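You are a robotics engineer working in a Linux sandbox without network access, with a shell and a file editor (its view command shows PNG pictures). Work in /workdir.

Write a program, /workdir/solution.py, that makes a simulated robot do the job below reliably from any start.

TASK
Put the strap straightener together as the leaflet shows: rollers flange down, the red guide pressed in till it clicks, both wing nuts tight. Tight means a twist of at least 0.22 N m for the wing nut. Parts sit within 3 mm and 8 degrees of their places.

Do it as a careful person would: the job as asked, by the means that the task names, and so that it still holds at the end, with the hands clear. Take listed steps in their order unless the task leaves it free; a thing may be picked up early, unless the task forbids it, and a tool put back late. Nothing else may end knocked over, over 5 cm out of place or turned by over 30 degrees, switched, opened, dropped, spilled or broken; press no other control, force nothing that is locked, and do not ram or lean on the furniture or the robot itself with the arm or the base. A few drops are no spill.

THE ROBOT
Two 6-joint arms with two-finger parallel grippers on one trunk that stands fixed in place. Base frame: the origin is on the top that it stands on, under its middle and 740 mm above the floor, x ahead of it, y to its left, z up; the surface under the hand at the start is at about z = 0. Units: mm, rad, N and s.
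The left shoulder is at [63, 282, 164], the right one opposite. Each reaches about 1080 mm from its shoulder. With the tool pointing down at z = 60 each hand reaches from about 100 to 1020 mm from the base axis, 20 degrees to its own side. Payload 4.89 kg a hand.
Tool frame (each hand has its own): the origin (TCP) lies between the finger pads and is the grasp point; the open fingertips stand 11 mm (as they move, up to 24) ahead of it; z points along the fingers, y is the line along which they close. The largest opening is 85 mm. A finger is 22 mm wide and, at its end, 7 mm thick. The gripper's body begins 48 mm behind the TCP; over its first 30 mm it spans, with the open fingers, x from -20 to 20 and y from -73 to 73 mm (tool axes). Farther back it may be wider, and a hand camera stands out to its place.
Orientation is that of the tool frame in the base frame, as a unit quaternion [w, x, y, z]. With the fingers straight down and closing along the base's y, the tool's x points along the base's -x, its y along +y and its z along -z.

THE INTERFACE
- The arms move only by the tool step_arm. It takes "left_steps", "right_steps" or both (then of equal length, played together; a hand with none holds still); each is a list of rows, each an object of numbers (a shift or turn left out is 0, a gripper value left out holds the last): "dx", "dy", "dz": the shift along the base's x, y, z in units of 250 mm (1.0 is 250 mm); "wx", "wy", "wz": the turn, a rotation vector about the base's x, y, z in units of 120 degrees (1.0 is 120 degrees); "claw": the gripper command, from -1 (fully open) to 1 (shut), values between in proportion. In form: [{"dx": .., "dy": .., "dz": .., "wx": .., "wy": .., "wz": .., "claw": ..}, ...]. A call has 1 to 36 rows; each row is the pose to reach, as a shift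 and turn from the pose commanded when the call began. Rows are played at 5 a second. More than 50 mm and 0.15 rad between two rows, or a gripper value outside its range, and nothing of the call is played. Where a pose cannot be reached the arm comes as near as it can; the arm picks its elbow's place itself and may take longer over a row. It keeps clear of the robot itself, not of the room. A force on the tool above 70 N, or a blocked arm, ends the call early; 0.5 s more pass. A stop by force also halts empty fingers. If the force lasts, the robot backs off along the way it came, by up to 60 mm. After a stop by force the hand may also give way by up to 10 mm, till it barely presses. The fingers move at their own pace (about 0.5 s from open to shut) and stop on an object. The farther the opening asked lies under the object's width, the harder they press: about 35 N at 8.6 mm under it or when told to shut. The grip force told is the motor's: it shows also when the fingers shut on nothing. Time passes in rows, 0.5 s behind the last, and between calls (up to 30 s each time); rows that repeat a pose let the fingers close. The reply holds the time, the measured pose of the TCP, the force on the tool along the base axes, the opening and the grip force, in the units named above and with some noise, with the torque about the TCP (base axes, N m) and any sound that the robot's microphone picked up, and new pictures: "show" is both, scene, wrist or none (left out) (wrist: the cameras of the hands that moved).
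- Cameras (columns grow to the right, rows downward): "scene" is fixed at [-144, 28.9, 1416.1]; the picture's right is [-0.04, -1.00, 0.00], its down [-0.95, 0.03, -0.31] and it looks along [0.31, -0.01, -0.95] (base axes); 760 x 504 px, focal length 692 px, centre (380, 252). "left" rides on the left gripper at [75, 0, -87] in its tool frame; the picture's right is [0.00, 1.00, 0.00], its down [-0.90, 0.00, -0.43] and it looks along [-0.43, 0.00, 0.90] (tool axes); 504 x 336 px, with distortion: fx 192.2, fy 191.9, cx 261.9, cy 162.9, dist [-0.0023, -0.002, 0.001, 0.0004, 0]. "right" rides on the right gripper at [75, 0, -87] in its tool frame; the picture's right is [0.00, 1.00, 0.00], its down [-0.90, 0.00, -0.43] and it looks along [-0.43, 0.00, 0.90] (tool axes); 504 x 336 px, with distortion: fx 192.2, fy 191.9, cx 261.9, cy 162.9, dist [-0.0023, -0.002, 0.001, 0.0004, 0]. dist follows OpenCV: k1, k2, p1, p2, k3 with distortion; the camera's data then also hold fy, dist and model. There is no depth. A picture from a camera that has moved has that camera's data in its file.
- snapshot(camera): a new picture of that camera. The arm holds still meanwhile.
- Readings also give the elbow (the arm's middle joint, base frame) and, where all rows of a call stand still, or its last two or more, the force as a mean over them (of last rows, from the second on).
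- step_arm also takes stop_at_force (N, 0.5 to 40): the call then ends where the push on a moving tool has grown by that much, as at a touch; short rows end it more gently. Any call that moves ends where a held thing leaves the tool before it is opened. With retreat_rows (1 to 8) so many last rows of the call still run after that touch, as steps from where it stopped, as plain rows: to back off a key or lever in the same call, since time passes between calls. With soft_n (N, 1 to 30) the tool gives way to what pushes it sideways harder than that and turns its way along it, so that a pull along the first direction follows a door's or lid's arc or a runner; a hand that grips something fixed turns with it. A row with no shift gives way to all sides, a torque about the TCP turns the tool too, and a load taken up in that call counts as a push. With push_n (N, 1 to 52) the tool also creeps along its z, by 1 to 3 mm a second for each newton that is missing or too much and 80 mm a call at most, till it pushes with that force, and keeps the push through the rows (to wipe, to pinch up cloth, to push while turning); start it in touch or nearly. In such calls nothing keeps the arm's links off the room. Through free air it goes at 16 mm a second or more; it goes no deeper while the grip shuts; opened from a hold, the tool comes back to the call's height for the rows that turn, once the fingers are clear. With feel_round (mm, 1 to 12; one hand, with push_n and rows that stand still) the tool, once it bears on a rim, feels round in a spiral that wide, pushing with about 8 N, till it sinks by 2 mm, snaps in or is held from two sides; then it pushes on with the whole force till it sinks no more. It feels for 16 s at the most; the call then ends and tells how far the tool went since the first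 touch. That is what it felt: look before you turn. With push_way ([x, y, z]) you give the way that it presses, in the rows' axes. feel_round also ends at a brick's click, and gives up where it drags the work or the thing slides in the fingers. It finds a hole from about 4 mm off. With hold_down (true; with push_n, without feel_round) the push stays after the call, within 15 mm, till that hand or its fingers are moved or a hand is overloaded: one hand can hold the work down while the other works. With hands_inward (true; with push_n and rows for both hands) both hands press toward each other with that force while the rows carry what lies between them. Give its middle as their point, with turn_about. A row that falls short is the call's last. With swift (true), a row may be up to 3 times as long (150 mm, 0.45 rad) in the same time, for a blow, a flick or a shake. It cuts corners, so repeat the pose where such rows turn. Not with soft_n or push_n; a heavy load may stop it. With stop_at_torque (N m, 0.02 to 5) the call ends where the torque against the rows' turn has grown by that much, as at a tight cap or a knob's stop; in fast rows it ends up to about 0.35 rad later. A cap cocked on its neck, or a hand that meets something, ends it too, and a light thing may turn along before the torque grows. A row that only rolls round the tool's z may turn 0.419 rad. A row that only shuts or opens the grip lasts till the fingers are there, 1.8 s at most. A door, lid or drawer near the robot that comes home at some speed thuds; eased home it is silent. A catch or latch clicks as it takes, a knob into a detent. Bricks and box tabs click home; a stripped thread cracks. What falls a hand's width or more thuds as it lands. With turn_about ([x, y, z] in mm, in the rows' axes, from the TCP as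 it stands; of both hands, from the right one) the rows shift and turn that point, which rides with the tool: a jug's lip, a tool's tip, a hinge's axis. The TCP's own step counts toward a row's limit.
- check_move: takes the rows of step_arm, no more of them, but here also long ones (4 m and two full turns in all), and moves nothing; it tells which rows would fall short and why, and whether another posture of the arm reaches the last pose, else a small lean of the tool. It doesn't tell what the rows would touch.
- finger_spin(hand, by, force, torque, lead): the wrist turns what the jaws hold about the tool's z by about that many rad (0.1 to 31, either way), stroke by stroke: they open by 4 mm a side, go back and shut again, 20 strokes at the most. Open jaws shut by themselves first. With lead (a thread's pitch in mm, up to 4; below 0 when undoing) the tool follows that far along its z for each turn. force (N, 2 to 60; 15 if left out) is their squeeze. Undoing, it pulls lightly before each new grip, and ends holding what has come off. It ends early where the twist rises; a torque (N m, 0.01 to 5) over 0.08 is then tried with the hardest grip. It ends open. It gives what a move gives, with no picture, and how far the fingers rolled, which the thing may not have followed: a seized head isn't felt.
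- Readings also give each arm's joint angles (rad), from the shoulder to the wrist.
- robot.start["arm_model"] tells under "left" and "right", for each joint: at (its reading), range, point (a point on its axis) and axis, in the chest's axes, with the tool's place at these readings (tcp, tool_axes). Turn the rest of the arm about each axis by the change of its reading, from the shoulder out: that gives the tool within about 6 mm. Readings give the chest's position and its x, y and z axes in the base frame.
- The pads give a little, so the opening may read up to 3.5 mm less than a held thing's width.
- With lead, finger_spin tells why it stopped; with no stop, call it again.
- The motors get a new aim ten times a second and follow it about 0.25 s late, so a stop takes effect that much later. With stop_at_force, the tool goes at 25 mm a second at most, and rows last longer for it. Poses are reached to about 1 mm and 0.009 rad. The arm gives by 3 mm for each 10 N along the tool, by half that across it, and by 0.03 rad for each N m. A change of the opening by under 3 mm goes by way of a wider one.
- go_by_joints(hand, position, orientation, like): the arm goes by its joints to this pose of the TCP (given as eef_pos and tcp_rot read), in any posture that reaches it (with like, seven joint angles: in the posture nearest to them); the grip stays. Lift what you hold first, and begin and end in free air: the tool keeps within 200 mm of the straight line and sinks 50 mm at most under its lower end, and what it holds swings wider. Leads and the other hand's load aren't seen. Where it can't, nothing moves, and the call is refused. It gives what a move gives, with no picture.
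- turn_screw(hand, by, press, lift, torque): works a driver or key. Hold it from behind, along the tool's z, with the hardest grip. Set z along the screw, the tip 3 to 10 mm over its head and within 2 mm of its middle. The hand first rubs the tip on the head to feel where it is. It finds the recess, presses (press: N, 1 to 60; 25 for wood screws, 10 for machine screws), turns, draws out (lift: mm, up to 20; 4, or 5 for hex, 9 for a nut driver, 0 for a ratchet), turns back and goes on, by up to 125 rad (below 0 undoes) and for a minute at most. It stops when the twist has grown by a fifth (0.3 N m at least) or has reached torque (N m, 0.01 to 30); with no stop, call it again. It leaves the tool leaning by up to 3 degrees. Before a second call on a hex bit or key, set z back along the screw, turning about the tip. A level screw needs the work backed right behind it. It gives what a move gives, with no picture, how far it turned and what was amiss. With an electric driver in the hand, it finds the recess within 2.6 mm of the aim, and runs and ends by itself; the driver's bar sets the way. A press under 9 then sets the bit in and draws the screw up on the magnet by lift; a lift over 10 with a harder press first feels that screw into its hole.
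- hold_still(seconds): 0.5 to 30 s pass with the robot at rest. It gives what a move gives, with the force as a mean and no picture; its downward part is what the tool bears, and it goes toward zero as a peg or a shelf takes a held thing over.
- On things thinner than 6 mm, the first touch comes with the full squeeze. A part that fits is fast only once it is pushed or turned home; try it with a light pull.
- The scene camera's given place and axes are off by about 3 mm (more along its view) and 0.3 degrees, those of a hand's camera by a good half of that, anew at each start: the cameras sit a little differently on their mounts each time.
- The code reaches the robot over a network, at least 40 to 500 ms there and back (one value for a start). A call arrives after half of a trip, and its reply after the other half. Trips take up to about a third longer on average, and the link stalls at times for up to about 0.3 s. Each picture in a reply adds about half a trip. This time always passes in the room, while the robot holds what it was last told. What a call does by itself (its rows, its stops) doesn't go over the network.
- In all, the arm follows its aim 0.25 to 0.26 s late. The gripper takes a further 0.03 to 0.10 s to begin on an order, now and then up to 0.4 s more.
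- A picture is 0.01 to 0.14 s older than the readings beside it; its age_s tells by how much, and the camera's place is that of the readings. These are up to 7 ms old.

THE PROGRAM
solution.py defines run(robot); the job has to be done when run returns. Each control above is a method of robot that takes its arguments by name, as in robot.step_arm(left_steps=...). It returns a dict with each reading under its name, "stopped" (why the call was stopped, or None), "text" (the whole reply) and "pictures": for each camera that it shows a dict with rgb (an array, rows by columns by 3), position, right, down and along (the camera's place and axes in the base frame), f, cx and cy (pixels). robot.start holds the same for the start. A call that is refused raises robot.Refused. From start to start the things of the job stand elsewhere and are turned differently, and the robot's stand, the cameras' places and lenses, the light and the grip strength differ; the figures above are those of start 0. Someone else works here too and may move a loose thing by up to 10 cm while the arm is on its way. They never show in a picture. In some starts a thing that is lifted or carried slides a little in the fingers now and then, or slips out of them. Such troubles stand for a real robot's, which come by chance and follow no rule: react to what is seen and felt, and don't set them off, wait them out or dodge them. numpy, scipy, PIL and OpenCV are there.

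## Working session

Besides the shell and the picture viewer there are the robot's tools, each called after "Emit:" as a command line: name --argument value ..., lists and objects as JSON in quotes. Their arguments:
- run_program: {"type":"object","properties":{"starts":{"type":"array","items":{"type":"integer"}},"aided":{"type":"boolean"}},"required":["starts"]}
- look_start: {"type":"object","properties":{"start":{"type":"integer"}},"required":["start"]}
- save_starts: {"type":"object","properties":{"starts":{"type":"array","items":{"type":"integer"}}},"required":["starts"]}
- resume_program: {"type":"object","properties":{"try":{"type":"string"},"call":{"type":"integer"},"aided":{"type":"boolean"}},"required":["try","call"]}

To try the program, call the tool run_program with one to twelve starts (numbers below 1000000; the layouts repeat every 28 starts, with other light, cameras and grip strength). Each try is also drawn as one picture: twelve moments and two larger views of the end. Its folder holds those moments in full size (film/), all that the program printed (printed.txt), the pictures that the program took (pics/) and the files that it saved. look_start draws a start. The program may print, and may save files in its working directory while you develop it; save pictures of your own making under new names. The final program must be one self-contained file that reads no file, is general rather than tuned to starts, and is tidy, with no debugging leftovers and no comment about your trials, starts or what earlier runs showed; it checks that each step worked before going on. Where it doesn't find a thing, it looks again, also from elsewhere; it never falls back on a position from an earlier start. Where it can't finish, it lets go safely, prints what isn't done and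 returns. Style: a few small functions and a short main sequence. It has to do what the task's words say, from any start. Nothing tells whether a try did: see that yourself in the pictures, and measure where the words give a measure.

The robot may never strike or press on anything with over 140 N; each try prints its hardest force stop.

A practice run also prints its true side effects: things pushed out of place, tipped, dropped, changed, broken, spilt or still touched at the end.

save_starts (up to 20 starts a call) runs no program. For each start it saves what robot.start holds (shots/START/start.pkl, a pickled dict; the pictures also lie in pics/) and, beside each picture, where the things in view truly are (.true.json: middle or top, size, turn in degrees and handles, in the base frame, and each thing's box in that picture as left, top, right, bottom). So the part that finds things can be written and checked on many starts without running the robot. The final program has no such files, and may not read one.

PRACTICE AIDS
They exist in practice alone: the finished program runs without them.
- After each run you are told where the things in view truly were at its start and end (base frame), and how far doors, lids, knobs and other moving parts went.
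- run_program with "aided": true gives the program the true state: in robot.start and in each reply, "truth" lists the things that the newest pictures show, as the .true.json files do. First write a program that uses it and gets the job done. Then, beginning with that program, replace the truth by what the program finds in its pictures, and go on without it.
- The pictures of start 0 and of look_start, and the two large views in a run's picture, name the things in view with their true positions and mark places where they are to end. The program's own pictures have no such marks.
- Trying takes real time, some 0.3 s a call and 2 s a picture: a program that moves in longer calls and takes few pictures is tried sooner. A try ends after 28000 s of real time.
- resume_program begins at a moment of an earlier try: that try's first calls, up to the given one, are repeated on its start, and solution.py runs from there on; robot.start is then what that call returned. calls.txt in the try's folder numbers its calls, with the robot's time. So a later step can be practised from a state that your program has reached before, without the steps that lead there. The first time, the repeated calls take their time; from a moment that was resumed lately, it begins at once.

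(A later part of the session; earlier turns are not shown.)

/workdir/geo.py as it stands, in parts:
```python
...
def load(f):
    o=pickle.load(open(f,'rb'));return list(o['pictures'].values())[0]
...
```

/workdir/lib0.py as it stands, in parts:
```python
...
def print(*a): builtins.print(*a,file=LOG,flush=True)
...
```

View /workdir/runs/031_start44/film.png

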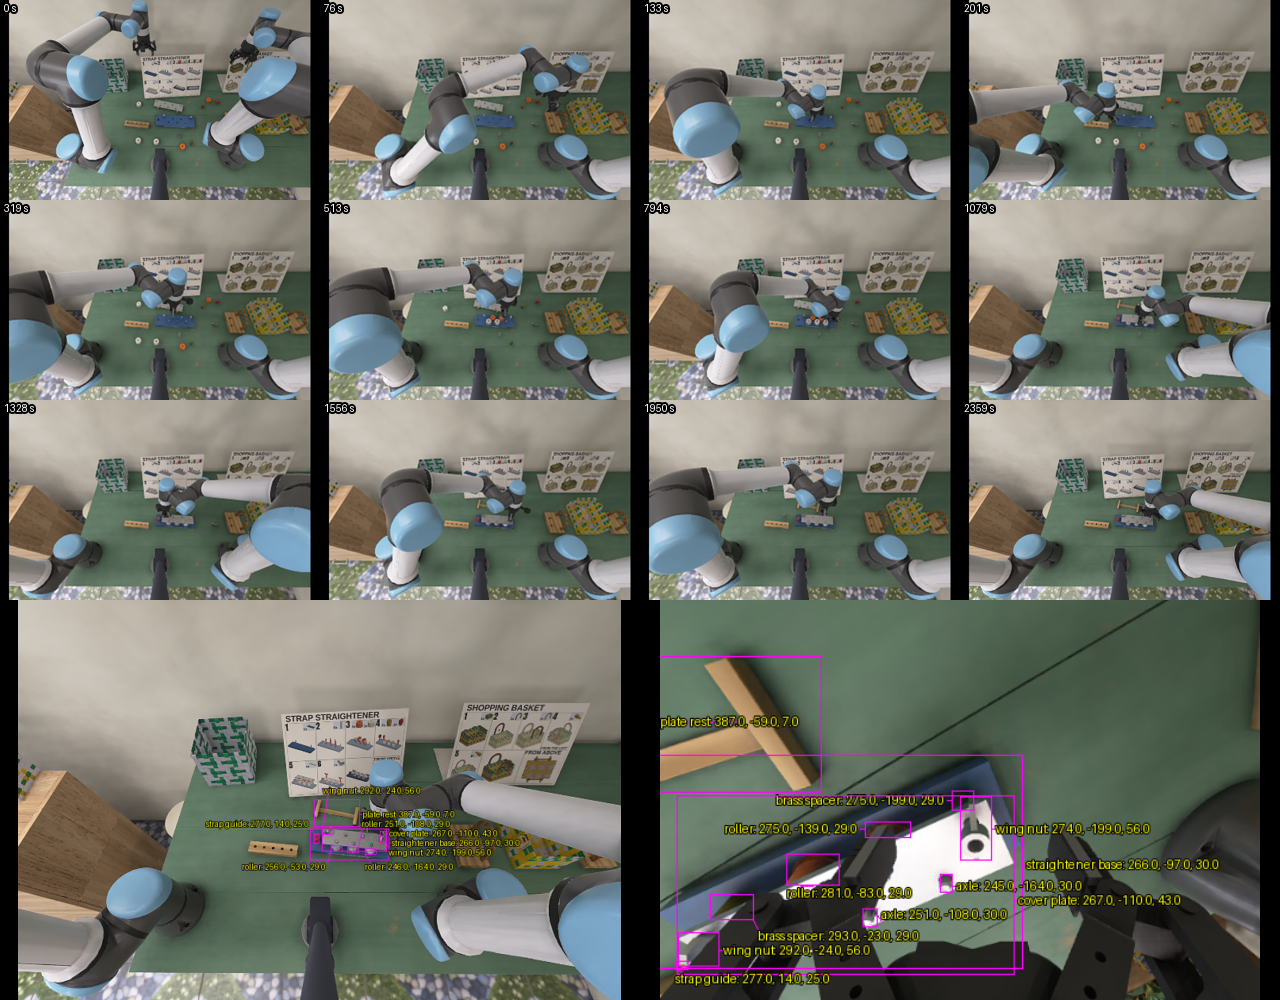

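```bash
cd /workdir; for s in 38 40 42; do t=$(grep "DROPPED cover" runs/031_start$s/log.txt | awk '{print $1}'); ./ev 031_start$s $t $(python3 -c "print($t+560)") 190 | grep -vE "THINGS|sweep|ONBASE (gui|spa|ora|whi|axl)" | head -26; echo; done; python3 - <<'E'
import pickle
for s,ii in ((38,(121,122,123)),(40,(116,117,118,119,120)),(42,(164,165))):
    D=pickle.load(open(f'/workdir/runs/031_start{s}/data.pkl','rb'))
    print(s,D[ii[0]]['base'].round(2),[x for i in ii for x in D[i]['truth'] or [] if x['name'] in('cover plate','plate rest')][:2])
E
```

```text
1171.5 TROUBLE  DROPPED cover 13 at [313.0, -29.3, 124.8, 92.8, 0.0] way
1196.5 ONBASE cov(258,-38,43 y-90 t0 s0) 0.01 [-2.7 10.7 42.9]
1196.5 SURVEY 1111111111111000 cpu 235
1196.5 PLAN cov(337,-25,17 y261 t0 s0) 0.79 right RELAY [341.1, -2.8, 37.2, 80.7, -22.5] [308.7, 261.3, 23.2, 480.0, -22.5] w 55.0 cost 162
1234.7 PIC 126 choose/look [346.0, 22.8, 101.3, 80.6, -22.7]
1234.7 PLAN cov(337,-25,17 y261 t0 s0) 0.84 right seat [336.1, -33.0, 27.7, 80.5, 22.5] [263.4, -48.5, 53.7, -270.2, 22.5] w 55 cost 137
1246.0 PIC 127 pick_up/look [334.4, -43.1, 53.6, 80.7, 22.8] ('cover plate', [3.3, 1.3, -38.9], 3)
1251.3 r pick_up/go/step {'stop_at_force': 8} [337.2, -33.4, 37.4] w 69.2 F [2.1, 0.5, 1.8] stopped in row 4 (right hand): TOUCH
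1251.3 TROUBLE pick_up/go stopped in row 4 (right hand): TOUCH
1280.4 ONBASE cov(313,-43,70 y80 t0 s0) 0.08 [ 1.8 65.8 70.4]
1280.4 SURVEY 1111111111111000 cpu 256
1280.4 PLAN cov(337,-25,17 y-99 t0 s0) 0.77 right RELAY [341.1, -2.9, 37.2, 80.8, -22.5] [308.7, 261.5, 23.2, 480.0, -22.5] w 55.00000000000006 cost 154
1313.4 PIC 133 choose/look [344.9, 23.0, 101.7, 80.7, -22.6]
1313.4 PLAN cov(337,-25,17 y260 t0 s0) 0.83 right RELAY [340.8, -3.0, 37.2, 80.4, -22.5] [308.7, 261.5, 23.2, 480.0, -22.5] w 55.0 cost 154
1325.2 PIC 134 pick_up/look [343.6, 7.6, 61.3, 80.2, -22.6]
1341.2 r set_down/go/step {'stop_at_force': 3} [308.2, 262.9, 41.0] w 54.7 F [0.0, 0.1, -1.5] stopped in row 2 (right hand): TOUCH
1341.2 TROUBLE set_down/go stopped in row 2 (right hand): TOUCH
1350.0 r set_down/go/step {'stop_at_force': 3} [341.5, -2.7, 36.6] w 54.7 F [0.0, 1.0, 0.2] stopped in row 6 (right hand): TOUCH
1380.6 ONBASE cov(315,-39,70 y80 t0 s0) 0.09 [-1.5 67.1 69.9]
1380.6 SURVEY 1111111111111000 cpu 282
1380.6 PLAN cov(339,-26,17 y260 t0 s0) 0.80 right seat [340.1, -18.1, 27.7, 79.8, -22.5] [263.5, -32.9, 53.7, -270.2, -22.5] w 55 cost 135
1420.1 PIC 140 choose/look [344.2, 7.5, 94.1, 80.0, -22.4]
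1420.1 PLAN cov(338,-25,21 y260 t0 s0) 0.81 right seat [339.2, -21.5, 40.2, 79.6, -11.2] [263.4, -36.7, 62.2, -270.2, -11.2] w 55 cost 18
1428.3 PIC 141 pick_up/look [341.2, -14.7, 65.4, 79.7, -11.3]
1441.0 PIC 142 insert/look [263.0, -36.2, 124.5, 89.6, -11.5] ('cover plate', [0.6, -0.0, -21.8], 2)
1458.7 r insert/press/step {'push_n': 10, 'feel_round': 4} [262.2, -37.6, 64.7] w 54.8 F [-0.1, 0.1, -0.8] stopped in row 4 (right hand): it sank and bears again, or is held from two sides; 

1207.7 TROUBLE  DROPPED cover 13 at [350.9, -26.4, 124.1, 88.7, 0.2] way
1233.2 ONBASE cov(275,-28,43 y-89 t0 s0) 0.00 [-1.9 10.7 43. ]
1233.2 SURVEY 1111111111111000 cpu 203
1233.2 PLAN cov(352,-28,17 y269 t0 s0) 0.81 left seat [352.0, -28.1, 28.0, 88.6, 0.0] [280.6, -29.6, 54.0, -268.8, 0.0] w 55 cost 79
1264.6 PIC 121 choose/look [352.6, -26.5, 97.7, 88.4, 0.2]
1264.6 PLAN cov(352,-28,17 y268 t0 s0) 0.87 left seat [351.7, -27.9, 28.0, 88.5, 0.0] [280.6, -29.6, 54.0, -268.8, 0.0] w 55 cost 79
1276.2 PIC 122 pick_up/look [351.5, -28.5, 54.5, 88.4, 0.1] ('cover plate', [0.5, -0.5, -37.5], 0)
1282.3 l pick_up/go/step {'stop_at_force': 8} [352.2, -28.1, 34.3] w 69.5 F [0.8, -0.5, 1.8] stopped in row 6 (left hand): TOUCH
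1282.3 TROUBLE pick_up/go stopped in row 6 (left hand): TOUCH
1310.1 ONBASE cov(328,-59,70 y89 t0 s0) 0.11 [30.1 62.8 70. ]
1310.1 SURVEY 1111111111111000 cpu 225
1310.1 PLAN cov(352,-28,17 y-91 t0 s0) 0.81 left seat [351.8, -28.1, 28.0, -91.3, 0.0] [280.5, -29.7, 54.0, -88.8, 0.0] w 55 cost 94
1342.3 PIC 128 choose/look [351.7, -26.9, 98.4, -91.4, 0.2]
1342.3 PLAN cov(352,-29,17 y-91 t0 s0) 0.83 left seat [352.4, -28.7, 28.0, -91.3, 0.0] [280.5, -29.7, 54.0, -88.8, 0.0] w 55 cost 95
1353.1 PIC 129 pick_up/look [352.4, -29.0, 53.7, -91.5, -0.2] ('cover plate', [-0.9, -0.4, -36.7], 0)
1358.8 l pick_up/go/step {'stop_at_force': 8} [351.4, -27.4, 34.4] w 69.7 F [0.4, -0.6, 1.6] stopped in row 5 (left hand): TOUCH
1358.8 TROUBLE pick_up/go stopped in row 5 (left hand): TOUCH
1388.3 ONBASE cov(329,-13,70 y89 t0 s0) 0.12 [-15.6  65.2  69.9]
1388.3 SURVEY 1111111111111000 cpu 246
1388.3 PLAN cov(352,-28,17 y269 t0 s0) 0.80 left seat [351.8, -28.1, 28.0, 88.6, 0.0] [280.5, -29.7, 54.0, -268.8, 0.0] w 55 cost 94
1415.0 PIC 135 choose/look [352.7, -27.3, 98.8, 88.5, 0.2]
1415.0 PLAN cov(352,-28,17 y269 t0 s0) 0.86 left seat [351.7, -28.1, 28.0, 88.6, 0.0] [280.5, -29.7, 54.0, -268.8, 0.0] w 55 cost 94
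1424.5 PIC 136 pick_up/look [351.6, -28.7, 54.9, 88.5, -0.2] ('cover plate', [0.8, -0.4, -37.9], 0)
1430.5 l pick_up/go/step {'stop_at_force': 8} [351.7, -27.7, 34.3] w 69.5 F [0.7, 0.1, 2.1] stopped in row 6 (left hand): TOUCH
1430.5 TROUBLE pick_up/go stopped in row 6 (left hand): TOUCH
1460.9 ONBASE cov(330,4,70 y89 t0 s0) 0.13 [-32.6  65.6  70. ]

1727.4 TROUBLE  DROPPED cover 13 at [349.4, 49.6, 123.6, 88.5, 0.2] way
1751.8 ONBASE cov(261,19,45 y-90 t0 s0) -0.00 [-4.5 11.3 44.7]
1751.8 SURVEY 1111111111111000 cpu 308
1751.8 PLAN cov(341,49,17 y269 t0 s0) 0.58 left seat [341.6, 53.0, 27.6, 88.8, -11.2] [265.2, 18.5, 53.6, -270.6, -11.2] w 55 cost 137
1779.4 PIC 169 choose/look [340.7, 66.8, 95.0, 88.5, -11.3]
1779.4 PLAN cov(343,49,3 y269 t0 s0) 0.58 left RELAY [343.1, 63.7, 20.5, 88.8, 0.0] [335.0, 297.1, 20.5, 360.0, 0.0] w 55.0 cost 189
1789.7 PIC 170 pick_up/look [344.1, 62.1, 48.2, 89.0, -0.2] ('cover plate', [-13.0, 1.9, -35.2], 22)
1795.6 l pick_up/go/step {'stop_at_force': 8} [343.8, 63.4, 30.1] w 62.9 F [0.6, 1.1, 1.7] stopped in row 4 (left hand): TOUCH
1795.6 TROUBLE pick_up/go stopped in row 4 (left hand): TOUCH
1822.1 ONBASE cov(303,75,70 y89 t0 s0) 0.04 [-60.8  53.8  70.3]
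1822.1 SURVEY 1111111111111000 cpu 330
1822.1 PLAN cov(342,49,17 y269 t0 s0) 0.54 left RELAY [341.5, 41.6, 37.2, -91.0, -22.5] [290.0, 289.5, 23.2, 270.0, -22.5] w 55.0 cost 173
1860.0 PIC 176 choose/look [341.3, 13.8, 101.5, -91.1, -22.7]
1860.0 TROUBLE plan no grasp is in reach
1893.1 ONBASE cov(303,12,70 y91 t0 s0) 0.04 [ 2.5 54.  70. ]
1893.1 SURVEY 1111111111111000 cpu 351
1945.5 PLAN cov(342,49,17 y-91 t0 s0) 0.71 left RELAY [342.0, 56.9, 37.2, 88.6, -22.5] [323.8, 333.7, 23.2, 420.0, -22.5] w 55.00000000000006 cost 179
1975.4 PIC 188 choose/look [341.2, 81.9, 103.0, 88.7, -22.5]
1975.4 TROUBLE plan no grasp is in reach
2009.2 ONBASE cov(303,12,70 y92 t0 s0) 0.03 [ 2.5 54.2 70. ]
2009.2 SURVEY 1111111111111000 cpu 388
2009.2 TROUBLE choose/plan no grasp is in reach
2062.3 ONBASE cov(304,12,70 y91 t0 s0) 0.03 [ 1.7 54.2 70. ]
2062.3 SURVEY 1111111111111000 cpu 400
2162.5 TROUBLE choose/plan no grasp is in reach
2219.3 ONBASE cov(306,56,70 y94 t0 s0) 0.04 [-41.7  56.8  70. ]

38 [247.49 -42.22   0.    -1.57   0.  ] [{'name': 'cover plate', 'centre': [336.0, -25.0, 19.0], 'size': [204.0, 55.0, 6.0], 'yaw': -99.0, 'tilt': 3, 'foot_top_z': [14.0, 24.0]}, {'name': 'cover plate', 'centre': [336.0, -25.0, 19.0], 'size': [204.0, 55.0, 6.0], 'yaw': -99.0, 'tilt': 3, 'foot_top_z': [14.0, 24.0]}]
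40 [264.35 -29.88   0.    -1.55   0.  ] [{'name': 'cover plate', 'centre': [352.0, -28.0, 17.0], 'size': [204.0, 55.0, 6.0], 'yaw': -91.0, 'tilt': 0, 'foot_top_z': [14.0, 20.0]}, {'name': 'cover plate', 'centre': [352.0, -28.0, 17.0], 'size': [204.0, 55.0, 6.0], 'yaw': -91.0, 'tilt': 0, 'foot_top_z': [14.0, 20.0]}]
42 [249.39  15.06   0.    -1.58   0.  ] [{'name': 'cover plate', 'centre': [342.0, 49.0, 13.0], 'size': [204.0, 55.0, 6.0], 'yaw': -91.0, 'tilt': 22, 'foot_top_z': [0.0, 27.0]}, {'name': 'cover plate', 'centre': [342.0, 49.0, 13.0], 'size': [204.0, 55.0, 6.0], 'yaw': -91.0, 'tilt': 22, 'foot_top_z': [0.0, 27.0]}]
```

```bash
cd /workdir && ls && wc -l src/* && cat mk && cat src/a_head.py
```

```text
ba0.py
collect.py
ds.py
ev
final.py
geo.py
groups_a.pkl
groups_b.pkl
lg
lib0.py
mk
mont.py
mounts.pkl
off.py
pics
rb.py
runs
shots
sm
solution.py
src
src_025
src_026
src_029
start0
sub.py
t1.py
t10.py
t11.py
t12.py
t13.py
t14.py
t15.py
t16.py
t17.py
t18.py
t19.py
t2.py
t20.py
t21.py
t22.py
t23.py
t24.py
t25.py
t26.py
t27.py
t28.py
t3.py
t30.py
t31.py
t32.py
t33.py
t34.py
t35.py
t36.py
t37.py
t38.py
t39.py
t4.py
t40.py
t41.py
t42.py
t43.py
t44.py
t45.py
t46.py
t47.py
t48.py
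t5.py
t6.py
t7.py
t8.py
t9.py
tr.py
v
  204 src/a_head.py
  169 src/b_arm.py
  121 src/c_aid.py
  277 src/c_bench.py
  232 src/c_see.py
  349 src/d_job.py
   20 src/t_drop.py
   22 src/t_nut.py
   23 src/t_park.py
   13 src/t_x.py
   52 src/z_dev.py
 1482 total
#!/bin/sh
cd /workdir; cat src/a_head.py src/b_arm.py src/c_see.py src/c_bench.py src/d_job.py > final.py; cp final.py solution.py; for f in "$@"; do cat src/$f.py >> solution.py; done; (cd /tmp; python3 -c "import sys;sys.path.insert(0,'/workdir');import solution"); date
"""Assembles the strap straightener.

A pose is [x, y, z, yaw, tilt] in the robot's base frame: a turn about the vertical, then one about the
line along which the fingers close.  Lengths are in mm.
"""
from contextlib import contextmanager
from copy import copy
from dataclasses import dataclass, replace
from functools import lru_cache
from itertools import chain, product

import cv2
import numpy as np
from scipy.optimize import minimize
from scipy.spatial.transform import Rotation

QUARTER = np.pi / 2
DECK = 18                       # height of the base and of the axles' holder
TOP = 46                        # height of the mounted cover
LEDGES = DECK, 39, TOP, 53      # heights of the base, and of the rollers, the cover and the axles on it


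class Trouble(Exception):
    """A step did not work."""


# ---------------------------------------------------------------- the kit

def disc(radius, bottom, top, x=0, y=0):
    return x, y, 0, 0, radius, bottom, top


def block(length, width, bottom, top, x=0, y=0):
    return x, y, length / 2, width / 2, 0, bottom, top


@dataclass(eq=False)
class Kind:
    """A part, described about its middle."""
    name: str
    colour: str
    solids: list            # discs and blocks
    rests: list = ()        # height, tilt and spin in which it can lie; the first is upright
    grips: dict = None      # spin -> width between the fingers
    bite: float = 0         # height of the fingertips on the part
    turns: int = 24         # number of yaws in which it is alike
    holes: list = ()
    faces: list = None      # the upward faces of a polished part


@dataclass(eq=False)
class Thing:
    kind: Kind
    pose: np.ndarray
    spin: float = 0         # turn about its own z
    floor: float = 0        # height of what it lies on
    score: float = 0
    leans: bool = False     # against something, in none of its rests

    @property
    def upright(self):
        return abs(self.pose[4]) < 0.6

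    @property
    def lying(self):
        return abs(np.sin(self.pose[4])) > 0.56

    @property
    def faces(self):
        """Polished sides mirror their surroundings.  Only brass that mirrors the table keeps its colour."""
        return self.kind.faces if self.upright and (self.floor or self.kind.colour != 'brass') else None

    @property
    def outline(self):
        return to_world(self.pose, corners(tuple(self.kind.solids)).reshape(-1, 3), self.spin)


@dataclass(eq=False)
class Seat:
    kind: Kind
    at: tuple               # the part's middle, from the middle hole of the base
    depth: float            # how far the part sinks on its way in
    least: float = 0.3      # the match that a part shows when it is home
    ends_step: bool = False
    started: bool = False   # the part is here, but is not known to be fast
    filled: bool = False

    def on(self, base):
        """The part as it sits here."""
        return Thing(self.kind, np.r_[to_world(base.pose, self.at), base.pose[3:]], floor=DECK)

    def holds(self, part, base):
        """Whether the part is seen to be here.  A nut may be anywhere along its stud."""
        off = (self.on(base).pose - part.pose)[:3] * [1, 1, 0.7 * (self.kind is not NUT)]
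        return part.score > self.least and not part.lying and np.linalg.norm(off) < 3.5


PINS = [(-56, 0), (-28, 27), (0, 0), (28, 27), (56, 0)]
STUDS = [(-88, 32.5), (88, 32.5)]
BASE = Kind('base', 'blue', [block(255, 80, 0, 18, -12.5, 13.5)], [(0, 0, 0)], turns=1,
            holes=[disc(4.2, 18, 18, *p) for p in PINS] + [block(8.7, 15.5, 18, 18, -124, 13.5)])
POSTS = Kind('studs', 'grey', [disc(4, 18, 60, *p) for p in STUDS])
FEET = Kind('robot', 'grey', [disc(55, 0, 900), disc(85, 0, 240, 60, 420), disc(85, 0, 240, 60, -420)])
AXLE = Kind('axle', 'grey', [disc(4, -23, 23)], [(10, 0, 0), (4, QUARTER, 0), (23, 0, 0)], {0: 8}, 2,
            faces=[disc(3.8, 22, 23)])
ORANGE, WHITE = (Kind(name, colour, [disc(16, -10.5, 10.5), disc(17.8, -10.5, -8)],
                      [(10.5, 0, 0), (16.7, QUARTER + 0.1, 0), (10.5, np.pi, 0)], {0: 32}, -2.5,
                      holes=[disc(4.3, z, z) for z in (10.5, -10.5)])
                 for name, colour in (('orange roller', 'orange'), ('white roller', 'grey')))
SPACER = Kind('spacer', 'brass', [disc(8, -11, 11)], [(11, 0, 0), (8, QUARTER, 0)], {0: 16}, -3,
              holes=[disc(4.3, z, z) for z in (11, -11)], faces=[disc(8, 11, 11)])
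GUIDE = Kind('guide', 'red', [block(14, 22, -7, 5), block(7.5, 14, -16.5, -7), *(block(14, 10, 5, 16, 0, y) for y in (6, -6))],
             [(16.5, 0, 0), (7, QUARTER, 0), (11, QUARTER, QUARTER)], {0: 22, QUARTER: 14}, -1.5, 2,
             holes=[block(13, 2, 16, 16)])
COVER = Kind('cover', 'grey', [block(204, 55, -3, 3)], [(17, 0, 0), (3, 0, 0)], {0: 55, np.pi: 55}, -9, 1,
             holes=[disc(4.5, 3, 3, u, v - 16) for u, v in PINS + STUDS])
WINGS = [block(3.5, *size, 0, y * side) for *size, y in ((6, -4, 4, 10), (9.5, 1, 9, 14.2)) for side in (1, -1)]
NUT = Kind('wing nut', 'grey', [disc(7.5, -10, 0), *WINGS],
           [(10, 0, 0), (7.5, QUARTER, 0.3), (7.5, QUARTER, -0.3), (6.5, 2.1, 0)], {0: 38, QUARTER: 15}, -8, 2,
           holes=[disc(4, 0, 0)], faces=[disc(7.5, 0, 0), block(3.5, 7, 10, 10, 0, 15.5), block(3.5, 7, 10, 10, 0, -15.5)])
NUT_SHAPE = replace(NUT, colour=None)       # against the cover, only its outline shows
SPUN_NUT = Kind('wing nut', 'grey', [disc(20, -18, 2)])     # screwed down, with its wings at any angle
PEGS = Kind('axles and studs', 'grey', [disc(5, TOP, 53, *p) for p in PINS] + [disc(5, TOP, 60, *p) for p in STUDS])
PARTS = [NUT, COVER, GUIDE, SPACER, ORANGE, WHITE, AXLE]    # from the top down


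def leaflet():
    """The seats in the order of the leaflet."""
    steps = ([Seat(AXLE, (u, v, 30), 11) for u, v in PINS],
             [Seat(ORANGE if v else WHITE, (u, v, 28.5), 35) for u, v in PINS],
             [Seat(SPACER, (u, v, 29), 42, 0.1) for u, v in STUDS] + [Seat(GUIDE, (-124, 13.5, 25), 9.5)],
             [Seat(COVER, (0, 16, 43), 20)],
             [Seat(NUT, (u, v, 64), 6) for u, v in STUDS])
    return [replace(seat, ends_step=seat is step[-1]) for step in steps for seat in step]


# ---------------------------------------------------------------- geometry

def wrap(angle):
    return (angle + np.pi) % (2 * np.pi) - np.pi


def axes(pose, spin=0):
    """The axes of a part or a hand as columns; a hand's z points back along its fingers."""
    c, s, ct, st = np.cos(pose[3]), np.sin(pose[3]), np.cos(pose[4]), np.sin(pose[4])
    result = np.array([[c * ct, -s, -c * st], [s * ct, c, -s * st], [st, 0, ct]])
    return result @ axes([0, 0, 0, spin, 0]) if spin else result


def to_world(pose, points, spin=0):
    return pose[:3] + np.asarray(points) @ axes(pose, spin).T


def to_local(pose, points, spin=0):
    return (points - pose[:3]) @ axes(pose, spin)


def raised(pose, height):
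    return pose + [0, 0, height, 0, 0]


def backed(pose, distance):
    """The hand's pose, drawn back along its fingers."""
    return np.r_[to_world(pose, [0, 0, distance]), pose[3:]]


@lru_cache(None)
def corners(solids):
    """Points round the lower and upper edge of each solid."""
    angle = (np.arange(20) + 0.5) * np.pi / 10
    way = np.c_[np.cos(angle), np.sin(angle)]
    return np.array([[(*point, z) for point in [x, y] + np.sign(way) * [dx, dy] + radius * way for z in ends]
                     for x, y, dx, dy, radius, *ends in solids])


def gap(thing, points):
    """The distance from each point to the thing."""
    p = to_local(thing.pose, points, thing.spin)[..., None, :]
    s = np.array(thing.kind.solids)
    sideways = np.linalg.norm(np.maximum(abs(p[..., :2] - s[:, :2]) - s[:, 2:4], 0), axis=-1) - s[:, 4]
    return np.maximum(sideways, np.maximum(s[:, 5] - p[..., 2], p[..., 2] - s[:, 6])).min(-1)


def finger_reach(opening):
    return np.interp(opening, [20, 30, 45, 60, 85], [24.3, 23.7, 21.9, 19, 10.9])


def hand_points(opening):
    """Points on the fingers, the gripper's body, its camera and the wrist, in the hand's axes."""
    inside = [(up, back) for up in range(0, 45, 11) for back in (0, 7.5)]
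    half = [(x, opening / 2 + back, up - finger_reach(opening)) for x in (-11, -4, 4, 11)
            for up, back in (*inside, (31, 16), (40, 25), (48, 33), (60, 42))]
    half += product((-21, 21), np.linspace(6, 66 + opening / 8, 6), (48, 78))
    half += [(x, y, z) for y in (8, 23) for x, z in ((-98, 76), (-75, 86), (-108, 100), (-90, 125))]
    half += [(r * np.cos(a), r * np.sin(a), z) for a in np.linspace(0.3, 2.84, 5)
             for r, z in ((48, 100), (52, 150), (62, 220))]
    return np.vstack([half, np.array(half) * [1, -1, 1]])


def with_margin(hand):
    """The hand's points, moved outward and up or down by a margin that grows behind the fingers."""
    share = np.clip(hand[:, 2:] / 48, 0, 1)
    outward = hand * [1, 1, 0] / np.linalg.norm(hand[:, :2], axis=1, keepdims=True)
    return np.array([hand + share * (30 * outward + [0, 0, up]) for up in (-25, 0, 25)])
```

```bash
cd /workdir && cat src/b_arm.py
```

```text
# ---------------------------------------------------------------- the arms

TRAVEL, CARRY = 200, 125    # height of the tool when empty and when it holds a part


class Arm:
    def __init__(self, robot, name):
        self.robot, self.name = robot, name
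        self.side = 1 if name == 'left' else -1
        self.foot = np.array(robot.start['arm_model'][name]['point'][0][:2])
        self.mount = np.zeros(3)    # correction of the camera's place, in the hand's axes
        self.calibrated = self.parked = False
        self.read(robot.start)

    def read(self, reply):
        w, x, y, z = reply[self.name + '_tcp_rot']
        joints = reply[self.name + '_joint angles']
        self.axes = Rotation.from_quat([x, y, z, w]).as_matrix() * [-1, 1, -1]
        self.bearing = -self.side * joints[0]
        wound = self.side * (joints[6] - joints[0])
        yaw = wound + wrap(np.arctan2(-self.axes[0, 1], self.axes[1, 1]) - wound)
        self.pose = np.r_[reply[self.name + '_eef_pos'], yaw, np.arctan2(self.axes[2, 0], self.axes[2, 2])]
        self.opening = reply[self.name + '_width']
        return reply

    def step(self, rows, **options):
        return self.read(self.robot.step_arm(**{self.name + '_steps': rows}, **options))

    def rows(self, poses):
        turns = Rotation.from_matrix([axes(p) @ self.axes.T for p in poses]).as_rotvec()
        for before, turn in zip(turns, turns[1:]):
            if np.linalg.norm(turn - before) > np.pi:   # the turn goes on beyond half a circle
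                turn *= 1 - 2 * np.pi / np.linalg.norm(turn)
        rows = np.hstack([(np.array(poses)[:, :3] - self.pose[:3]) / 250, turns / np.radians(120)])
        return [dict(zip(('dx', 'dy', 'dz', 'wx', 'wy', 'wz'), row)) for row in rows.tolist()]

    def path(self, waypoints, stride=40):
        poses = [self.pose]
        for end in waypoints:
            change = end - poses[-1]
            count = int(max(np.linalg.norm(change[:3]) / stride, np.linalg.norm(change[3:]) / 0.125)) + 1
            poses += list(np.linspace(poses[-1], end, count + 1)[1:])
        return poses[1:]

    def can(self, waypoints):
        poses = self.path(waypoints)
        rows = self.rows(poses[::-1][::len(poses) // 30 + 2][::-1])
        try:
            return 'every row is in reach' in self.robot.check_move(**{self.name + '_steps': rows})['text']
        except self.robot.Refused:
            return False

    def go(self, *waypoints, stride=40, exact=False, slack=0, **options):
        """Moves through the waypoints and eases into the last one.  Tells if it was stopped within slack of that."""
        *poses, last = [self.pose] + self.path(waypoints, stride)
        back = poses[-1] - last
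        size = np.linalg.norm(back[:3]) + 1e-6
        tail = ((.5, 12), (.3, 3), (.2, .8), (.15, .45), (.1, .3), (.05, .15), (0, 0)) if exact else ((.3, 10), (0, 0))
        poses = poses[1:] + [last + back * min(share, left / size) for share, left in tail]
        for first in range(0, len(poses), 36):
            batch = poses[first:first + 36]
            reply = self.step(self.rows(batch), **options)
            if reply['stopped'] and np.linalg.norm(self.pose[:3] - last[:3]) < slack:
                return True
            if reply['stopped'] or np.linalg.norm(self.pose[:3] - batch[-1][:3]) > 12:
                raise Trouble(reply['stopped'] or 'the arm fell short')
        return False

    def settle(self, pose, within):
        """Goes to a pose nearby and corrects the last millimetres."""
        for _ in range(4):
            self.go(pose, stride=20, exact=True)
            error = pose - self.pose
            if np.linalg.norm(error[:2]) < within and abs(error[2]) < 2.5 and np.linalg.norm(error[3:]) < within / 100:
                return

    def above(self, height):
        """The pose at this height: straight up or, where the arm is in its own way, back along the fingers."""
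        lift = max(0, height - self.pose[2])
        up = raised(self.pose, lift)
        return up if lift < 5 or abs(self.pose[4]) < 0.3 or self.can([up]) else backed(self.pose, lift / np.cos(self.pose[4]))

    def rise(self, height):
        """Goes up, slowly at first."""
        self.go(raised(self.pose, 7), raised(self.pose, 16), self.above(max(self.pose[2] + 28, height)), stride=30)

    def grip(self, opening):
        """Sets the fingers and gives the opening that they end at."""
        self.step([{'claw': float(np.clip(1 - opening / 42.5, -1, 1))}])
        return self.opening

    def roll(self, yaw, opening, pace, sink=0, **options):
        """Sets the fingers, then rolls the upright hand to this yaw.  Tells if a rising torque stopped it."""
        angles = np.linspace(0, yaw - self.pose[3], int(abs(yaw - self.pose[3]) / pace) + 2)
        rows = [dict(zip(('wx', 'wy', 'wz'), (self.axes[:, 2] * angle / np.radians(120)).tolist()), dz=-sink / 250)
                for angle in angles]
        stopped = self.step([{'claw': 1 - opening / 42.5}] * 2 + rows, **options)['stopped']
        if stopped and 'torque grew' not in stopped:
            raise Trouble(stopped)
        return bool(stopped)

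    def twist(self):
        """The torque with which the hand is screwing something down."""
        return np.median([self.robot.hold_still(seconds=0.5)[self.name + '_torque'][2] for _ in range(3)])

    def press(self, force, radius):
        """Presses down, feeling round for a hole.  Gives what was felt and heard."""
        reply = self.step([{'dx': 0}] * 4, push_n=force, feel_round=radius, push_way=[0, 0, -1])
        if 'left the tool' in reply['text']:
            raise Trouble(reply['stopped'])
        return reply['text']

    def wrist(self, pose):
        """The distance from the arm's foot to the wrist, and the arm's bearing, at this pose."""
        x, y = to_world(pose, [0, 0, 242])[:2] - self.foot
        radius = np.hypot(x, y)
        return radius, np.arctan2(y, x) + self.side * np.arcsin(min(1, 134 / radius))

    def unwound(self, pose):
        """The same pose with the yaw that the last joint can take."""
        bearing = self.wrist(pose)[1]
        return np.r_[pose[:3], bearing + wrap(pose[3] - bearing), pose[4]]

    def strain(self, pose):
        """How awkward the pose is for this arm."""
        radius, bearing = self.wrist(pose)
        height = pose[2] + 242 * np.cos(pose[4]) - max(0, np.linalg.norm(pose[:2] - self.foot) - radius) / 2
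        return ((max(0, 310 - radius) / 25) ** 2 + (max(0, radius - 780) / 30) ** 2
                + (max(0, 190 - height) / 10) ** 2 + 30 * pose[4] ** 2
                + 40 * max(0, abs(wrap(pose[3] - bearing)) - 2.3) ** 2 + 0.2 * abs(wrap(pose[3] - bearing)))

    def ring(self, bearing, radius, height):
        """The pose of the arm stretched out by this radius at this bearing."""
        c, s = np.cos(bearing), np.sin(bearing)
        return np.r_[self.foot + radius * np.array([c, s]) + 134 * self.side * np.array([s, -c]), height, bearing, 0]

    def route(self, poses, height):
        """Waypoints up, over and on through the poses, or None if they are out of reach."""
        turn = self.unwound(poses[-1]) - poses[-1]
        poses = [pose + turn for pose in poses]
        up, over = self.above(height), raised(poses[0], max(0, height - poses[0][2]))
        if np.linalg.norm(over - up) < 40 and np.linalg.norm(over[3:] - up[3:]) < 0.3:
            return poses if self.can(poses) else None
        bend = self.ring((self.bearing + self.wrist(over)[1]) / 2, 330, max(up[2], over[2]))
        bend[3:] = (up[3:] + over[3:]) / 2
        return next((way for way in ([up, over, *poses], [up, bend, over, *poses]) if self.can(way)), None)

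    def travel(self, poses, height=TRAVEL):
        way = self.route(poses, height)
        if way is None:
            raise Trouble('out of reach')
        self.go(*way)

    def swing(self, bearing):
        return [self.ring(b, 200, 715) for b in np.linspace(self.bearing, bearing, 7)]

    def park(self):
        """Stands the arm upright and turns its shoulder away from the work."""
        if not self.parked:
            self.travel([self.ring(-0.3 * self.side, 330, 400)])
            self.go(*self.swing(-2.1 * self.side))
            self.parked = True

    def unpark(self):
        if self.parked:
            self.go(*self.swing(-0.3 * self.side), self.ring(-0.3 * self.side, 330, 400))
            self.parked = False
```

```bash
cd /workdir && cat src/c_see.py
```

```text
# ---------------------------------------------------------------- seeing

TINTS = {   # log(red / green) and log(blue / green), with the picture balanced on the table
    'table': [(-0.2, -0.24)], 'grey': [(0.02, -0.11)], 'blue': [(-0.24, 0.18)], 'wood': [(0.2, -0.4), (0.03, -0.34)],
    'orange': [(0.52, -0.5), (0.6, -0.9)], 'red': [(0.9, -0.15)], 'brass': [(0.15, -0.72), (0.05, -1.2), (0.3, -1.1)]}


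def colour_maps(rgb):
    """For each colour, how much each pixel is of it, from 0 to 1."""
    rgb = rgb.astype(np.float32) + 4
    tint = np.log(rgb[..., ::2] / rgb[..., 1:2])
    off = np.linalg.norm(tint - TINTS['table'][0], axis=-1)
    table = off <= max(0.13, np.percentile(off, 1))
    tint += TINTS['table'][0] - np.median(tint[table], axis=0)
    light = rgb.max(-1) / np.median(rgb[..., 1][table])
    lit = np.clip(5 * (light - 0.3), 0, 1)
    away = {name: np.min([np.linalg.norm(tint - np.float32(t), axis=-1) for t in tints], axis=0)
            for name, tints in TINTS.items()}
    around = cv2.morphologyEx(light, cv2.MORPH_CLOSE, np.ones((21, 21)))
    maps = {'hole': np.clip(2.8 * (0.92 - light / around), 0, 1)}
    for name, own in away.items():
        other = np.min([d for n, d in away.items() if n != name], axis=0)
        maps[name] = np.clip(0.5 + (other - own) / (other + own), 0, 1) * (lit if name == 'grey' else 1)
    # Against the table, a blurred edge lies where a part's redness has dropped to a half.
    redness = np.maximum(rgb[..., 1] * (np.exp(tint[..., 0] - TINTS['table'][0][0]) - 1), 0)
    share = redness / (cv2.dilate(redness, np.ones((5, 5))) + 1)
    rim = cv2.dilate(np.uint8(maps['table'] > 0.7), np.ones((5, 5))) > 0
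    for name in ('grey', 'orange', 'red', 'brass'):
        maps[name] = np.where(rim, share * cv2.dilate(maps[name], np.ones((3, 3))), maps[name])
    return maps


class View:
    """A picture from a hand's camera."""

    def __init__(self, picture, arm):
        self.arm, self.hand_axes, self.place = arm, arm.axes, np.array(picture['position'])
        self.axes = np.array([picture[k] for k in ('right', 'down', 'along')]).T
        self.lens = np.array([[picture['f'], 0, picture['cx']], [0, picture.get('fy', picture['f']), picture['cy']], [0, 0, 1]])
        rgb = cv2.undistort(picture['rgb'], self.lens, np.array(picture.get('dist', [0.0] * 5)))
        self.maps = colour_maps(rgb)
        slopes = np.dstack(np.gradient(cv2.GaussianBlur(np.log(np.float32(rgb).mean(-1) + 10), (3, 3), 0)))
        self.edges = slopes / np.maximum(0.1, np.linalg.norm(slopes, axis=-1, keepdims=True))
        self.valid = cv2.erode(np.float32(rgb.any(-1)), np.ones((3, 3)), borderValue=0)
        tips = [(x, y * (arm.opening / 2 - 1), -finger_reach(arm.opening) - 2) for x, y in ((-12, 0), (11, -1), (11, 1))]
        (_, row), *sides = self.project(arm.pose[:3] + np.array(tips) @ arm.axes.T).round().astype(int)
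        left, right = sorted(side[0] for side in sides)
        self.valid[row:, :left] = self.valid[row:, right:] = self.valid[row + 80:] = 0
        self.plain = {colour: cv2.erode(cv2.medianBlur(np.uint8(self.maps[colour] > 0.7), 3), np.ones((3, 3)), borderValue=0)
                      for colour in ('table', 'wood')}
        bare = self.maps['table'] > 0.66
        self.grounds = bare, ~bare & (self.maps['table'] + np.maximum(self.maps['wood'], self.maps['blue']) > 0.66)

    @property
    def position(self):
        return self.place + self.hand_axes @ self.arm.mount

    def project(self, points):
        p = (points - self.position) @ (self.axes @ self.lens.T)
        return p[..., :2] / np.maximum(p[..., 2:], 5)

    def on_level(self, pixel, height):
        """Where the ray through the pixel comes to this height."""
        ray = self.axes @ np.linalg.solve(self.lens, [*pixel, 1])
        return self.position + ray * (height - self.position[2]) / min(ray[2], -1e-3)

    def at(self, points, picture):
        """What a picture that was derived from this view holds at the points."""
        pixels = np.clip(self.project(points).round(), 0, np.array(self.valid.shape[::-1]) - 1).astype(int)
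        return picture[pixels[..., 1], pixels[..., 0]]

    def draw(self, thing, solids, holes=()):
        """A window round the thing and the share of each pixel in it that the solids cover."""
        shapes = self.project(to_world(thing.pose, corners((*solids, *holes)), thing.spin))
        low, high = (np.clip(p, 0, self.valid.shape[::-1]).astype(int)
                     for p in (shapes.min((0, 1)) - 6, shapes.max((0, 1)) + 7))
        size = np.maximum(high - low, 0)
        if size.min() < 2:
            return np.s_[:2, :2], np.zeros((2, 2), np.float32)
        fine = np.zeros(size[::-1] * 4, np.uint8)
        for i, shape in enumerate((shapes - low) * 4 + 1.5):
            cv2.fillConvexPoly(fine, cv2.convexHull(np.int32(np.clip(shape, -2e4, 2e4) * 8)), 255 * (i < len(solids)), shift=3)
        cover = cv2.resize(fine, tuple(size), interpolation=cv2.INTER_AREA) / np.float32(255)
        return np.s_[low[1]:high[1], low[0]:high[0]], cover

    def without(self, things):
        """The same view with these things blanked out."""
        view = copy(self)
        view.valid = self.valid.copy()
        for thing in things:
            window, cover = self.draw(thing, thing.kind.solids)
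            view.valid[window] *= cv2.dilate(cover, np.ones((3, 3))) == 0
        return view

    def surround(self, thing):
        """The shares of the band round the thing's outline that are table, and wood or base."""
        window, cover = self.draw(thing, thing.kind.solids)
        inner, outer = (cv2.dilate(cover, np.ones((n, n))) > 0 for n in (5, 13))
        band = (outer & ~inner) * self.valid[window]
        size = max(band.sum(), min(0.8 * (outer & ~inner).sum(), 500), 80)
        return np.array([(band * ground[window]).sum() for ground in self.grounds]) / size

    def contrast(self, thing):
        """The contrast found along the thing's outline and holes, and the contrast that there should be."""
        kind = thing.kind
        if not kind.colour:
            window, cover = self.draw(thing, kind.solids)
            normals = np.dstack(np.gradient(cover)) * self.valid[window][..., None]
            return np.array([abs((normals * self.edges[window]).sum(-1)).sum(), np.linalg.norm(normals, axis=-1).sum()])
        eye = to_local(thing.pose, self.position, thing.spin)
        holes = [hole for hole in kind.holes if np.copysign(1, hole[6]) * eye[2] > 0.3 * np.linalg.norm(eye)]
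        marks = [(kind.colour, thing.faces, holes) if thing.faces else (kind.colour, kind.solids, ())]
        sums = np.zeros(2)
        for colour, solids, holes in marks + [('hole', holes, ())] * bool(holes):
            window, cover = self.draw(thing, solids, holes)
            valid = self.valid[window]
            weight = (cover * cv2.blur(valid, (9, 9)) - cv2.blur(cover * valid, (9, 9))) * valid
            sums += (weight * (self.maps[colour][window] - 0.5)).sum(), (weight * (cover - 0.5)).sum()
        return sums


def match(thing, views, doubt=2):
    """How well the thing shows in the views, 1 at best.  Doubt counts against small or hidden things."""
    found, due = sum((view.contrast(thing) for view in views), np.zeros(2))
    return found / (due + doubt)


def climb(score, start, steps, precision=0.03):
    """Looks for the highest score near the start, along the entries that have a step.  Gives the place and the score."""
    ways = np.diag(steps)[np.nonzero(steps)]
    simplex = np.vstack([np.zeros(len(ways)), np.eye(len(ways))]) - 0.2
    best = minimize(lambda x: -score(start + x @ ways), simplex[0], method='Nelder-Mead',
                    options=dict(initial_simplex=simplex, xatol=precision, fatol=1))
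    return start + best.x @ ways, -best.fun


def fit(thing, views, precision=0.03, pull=0, lift=False):
    """The thing, shifted and turned to where it matches the views best.  Pull holds it near where it is."""
    reach = np.abs(corners(tuple(thing.kind.solids))).max()
    steps = np.array([3, 3, 4 * lift, 3 / reach if thing.lying or thing.kind.turns <= 2 else 0, 0])

    def score(pose):
        change = (pose - thing.pose)[:4] * [1, 1, 1, reach]
        return match(replace(thing, pose=pose), views) - pull * np.linalg.norm(change) - 0.006 * abs(change[2])
    pose, best = climb(score, thing.pose, steps, precision)
    return replace(thing, pose=pose, score=best)


def best_fit(ways, views, count, others=()):
    """The best that comes of fitting so many of the ways, and the others, at any height."""
    ways = sorted(ways, key=lambda way: -match(way, views, 12))[:count]
    return max((fit(way, views, 0.1, 0.002, lift=True) for way in (*ways, *others)), key=lambda way: match(way, views, 12))


def propped(part, views):
    """The part as it leans on something, if the views show that better than a plain rest."""
    ways = [replace(part, pose=part.pose + [0, 0, -8 if part.floor else 8, 0, k / 4], leans=True) for k in range(-2, 3)]
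    best = best_fit([], views, 0, ways)
    return best if best.score > match(part, views) + 0.07 else part


def patches(colour, view):
    """The middle and the area in the picture, and the direction on the table, of each patch of this colour."""
    mask = cv2.morphologyEx(np.uint8(view.maps[colour] * view.valid > 0.55), cv2.MORPH_CLOSE, np.ones((2, 2)))
    _, labels, stats, middles = cv2.connectedComponentsWithStats(mask)
    for index in np.flatnonzero(stats[1:, 4] >= 5) + 1:
        along = np.linalg.eigh(np.cov(np.nonzero(labels == index)[::-1]))[1][:, 1]
        x, y, _ = view.on_level(middles[index] + along, 0) - view.on_level(middles[index], 0)
        yield middles[index], stats[index, 4], np.arctan2(y, x)


def guesses(kind, view, patch, floors=(0, DECK)):
    """The ways in which a part of this kind could lie where the patch is."""
    middle, area, direction = patch
    for floor, (height, tilt, spin) in product(floors, kind.rests):
        thing = Thing(kind, np.r_[0, 0, floor + height, direction, tilt], spin, floor)
        thing.pose[:2] = view.on_level(middle, floor + height + (thing.faces[0][6] if thing.faces else 0))[:2]
        if thing.pose[0] < -50 or np.linalg.norm(thing.pose[:2] - view.place[:2]) > 150 + 0.85 * view.place[2]:
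            continue
        if thing.outline[:, 2].min() < -2 or not 0.3 < area / (view.draw(thing, thing.faces or kind.solids)[1].sum() + 1) < 2:
            continue
        if kind.turns == 1:     # a long part, which may be only half in the picture
            poses = [np.r_[to_world(thing.pose, [shift, 0, 0]), direction + turn, 0]
                     for shift in range(-64, 65, 8) for turn in (0, np.pi)]
        else:
            turns = np.arange(16) * np.pi / 8 if thing.lying else np.arange(24 // kind.turns) * np.pi / 12
            poses = [thing.pose + [0, 0, 0, turn, 0] for turn in turns]
        ways = sorted((replace(thing, pose=pose) for pose in poses), key=lambda way: -match(way, [view]))
        yield from ways[:2 + 2 * (kind.turns == 1)]


def stands_free(thing, view):
    table, stand = view.surround(thing)
    return table + stand > 0.83 and (stand if thing.floor else table) > 0.3


def in_hole(thing):
    return thing.outline[:, 2].min() < thing.floor - 7


def likelihood(thing):
    """Parts mostly stand upright on the table, and axles in their holder."""
    if thing.kind is AXLE and thing.upright:
        return 1 if in_hole(thing) else 0.75
    return (1 if thing.upright else 0.92) * (1 if abs(thing.pose[2] - thing.kind.rests[0][0]) < 8 else 0.93)


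def candidates(kinds, view):
    """The best ways to explain each patch in the view."""
    for kind in kinds:
        for patch in patches(kind.colour, view):
            ways = [fit(way, [view], 0.2) for way in guesses(kind, view, patch) if view.surround(way).sum() > 0.5]
            ways = [way for way in ways if way.score > 0.3 and stands_free(way, view)]
            yield from (way for way in ways if way.score > 0.8 * max(w.score for w in ways))


def showing(thing, views):
    return [view for view in views if view.surround(thing).sum() > 0.5]


def detect(kinds, views, known=()):
    """The things of these kinds that the views agree on."""
    ways = [*known, *(way for view in views for way in candidates(kinds, view))]
    ways = [fit(way, clear, 0.1) for way in ways if (clear := showing(way, views))]
    things = []
    for thing in sorted(ways, key=lambda way: -match(way, showing(way, views), 12) * likelihood(way)):
        if match(thing, showing(thing, views)) > 0.35 and all(gap(other, thing.pose[:3]) > 5 for other in things):
            things.append(thing)
            views = [view.without([thing]) for view in views]
    return things
```

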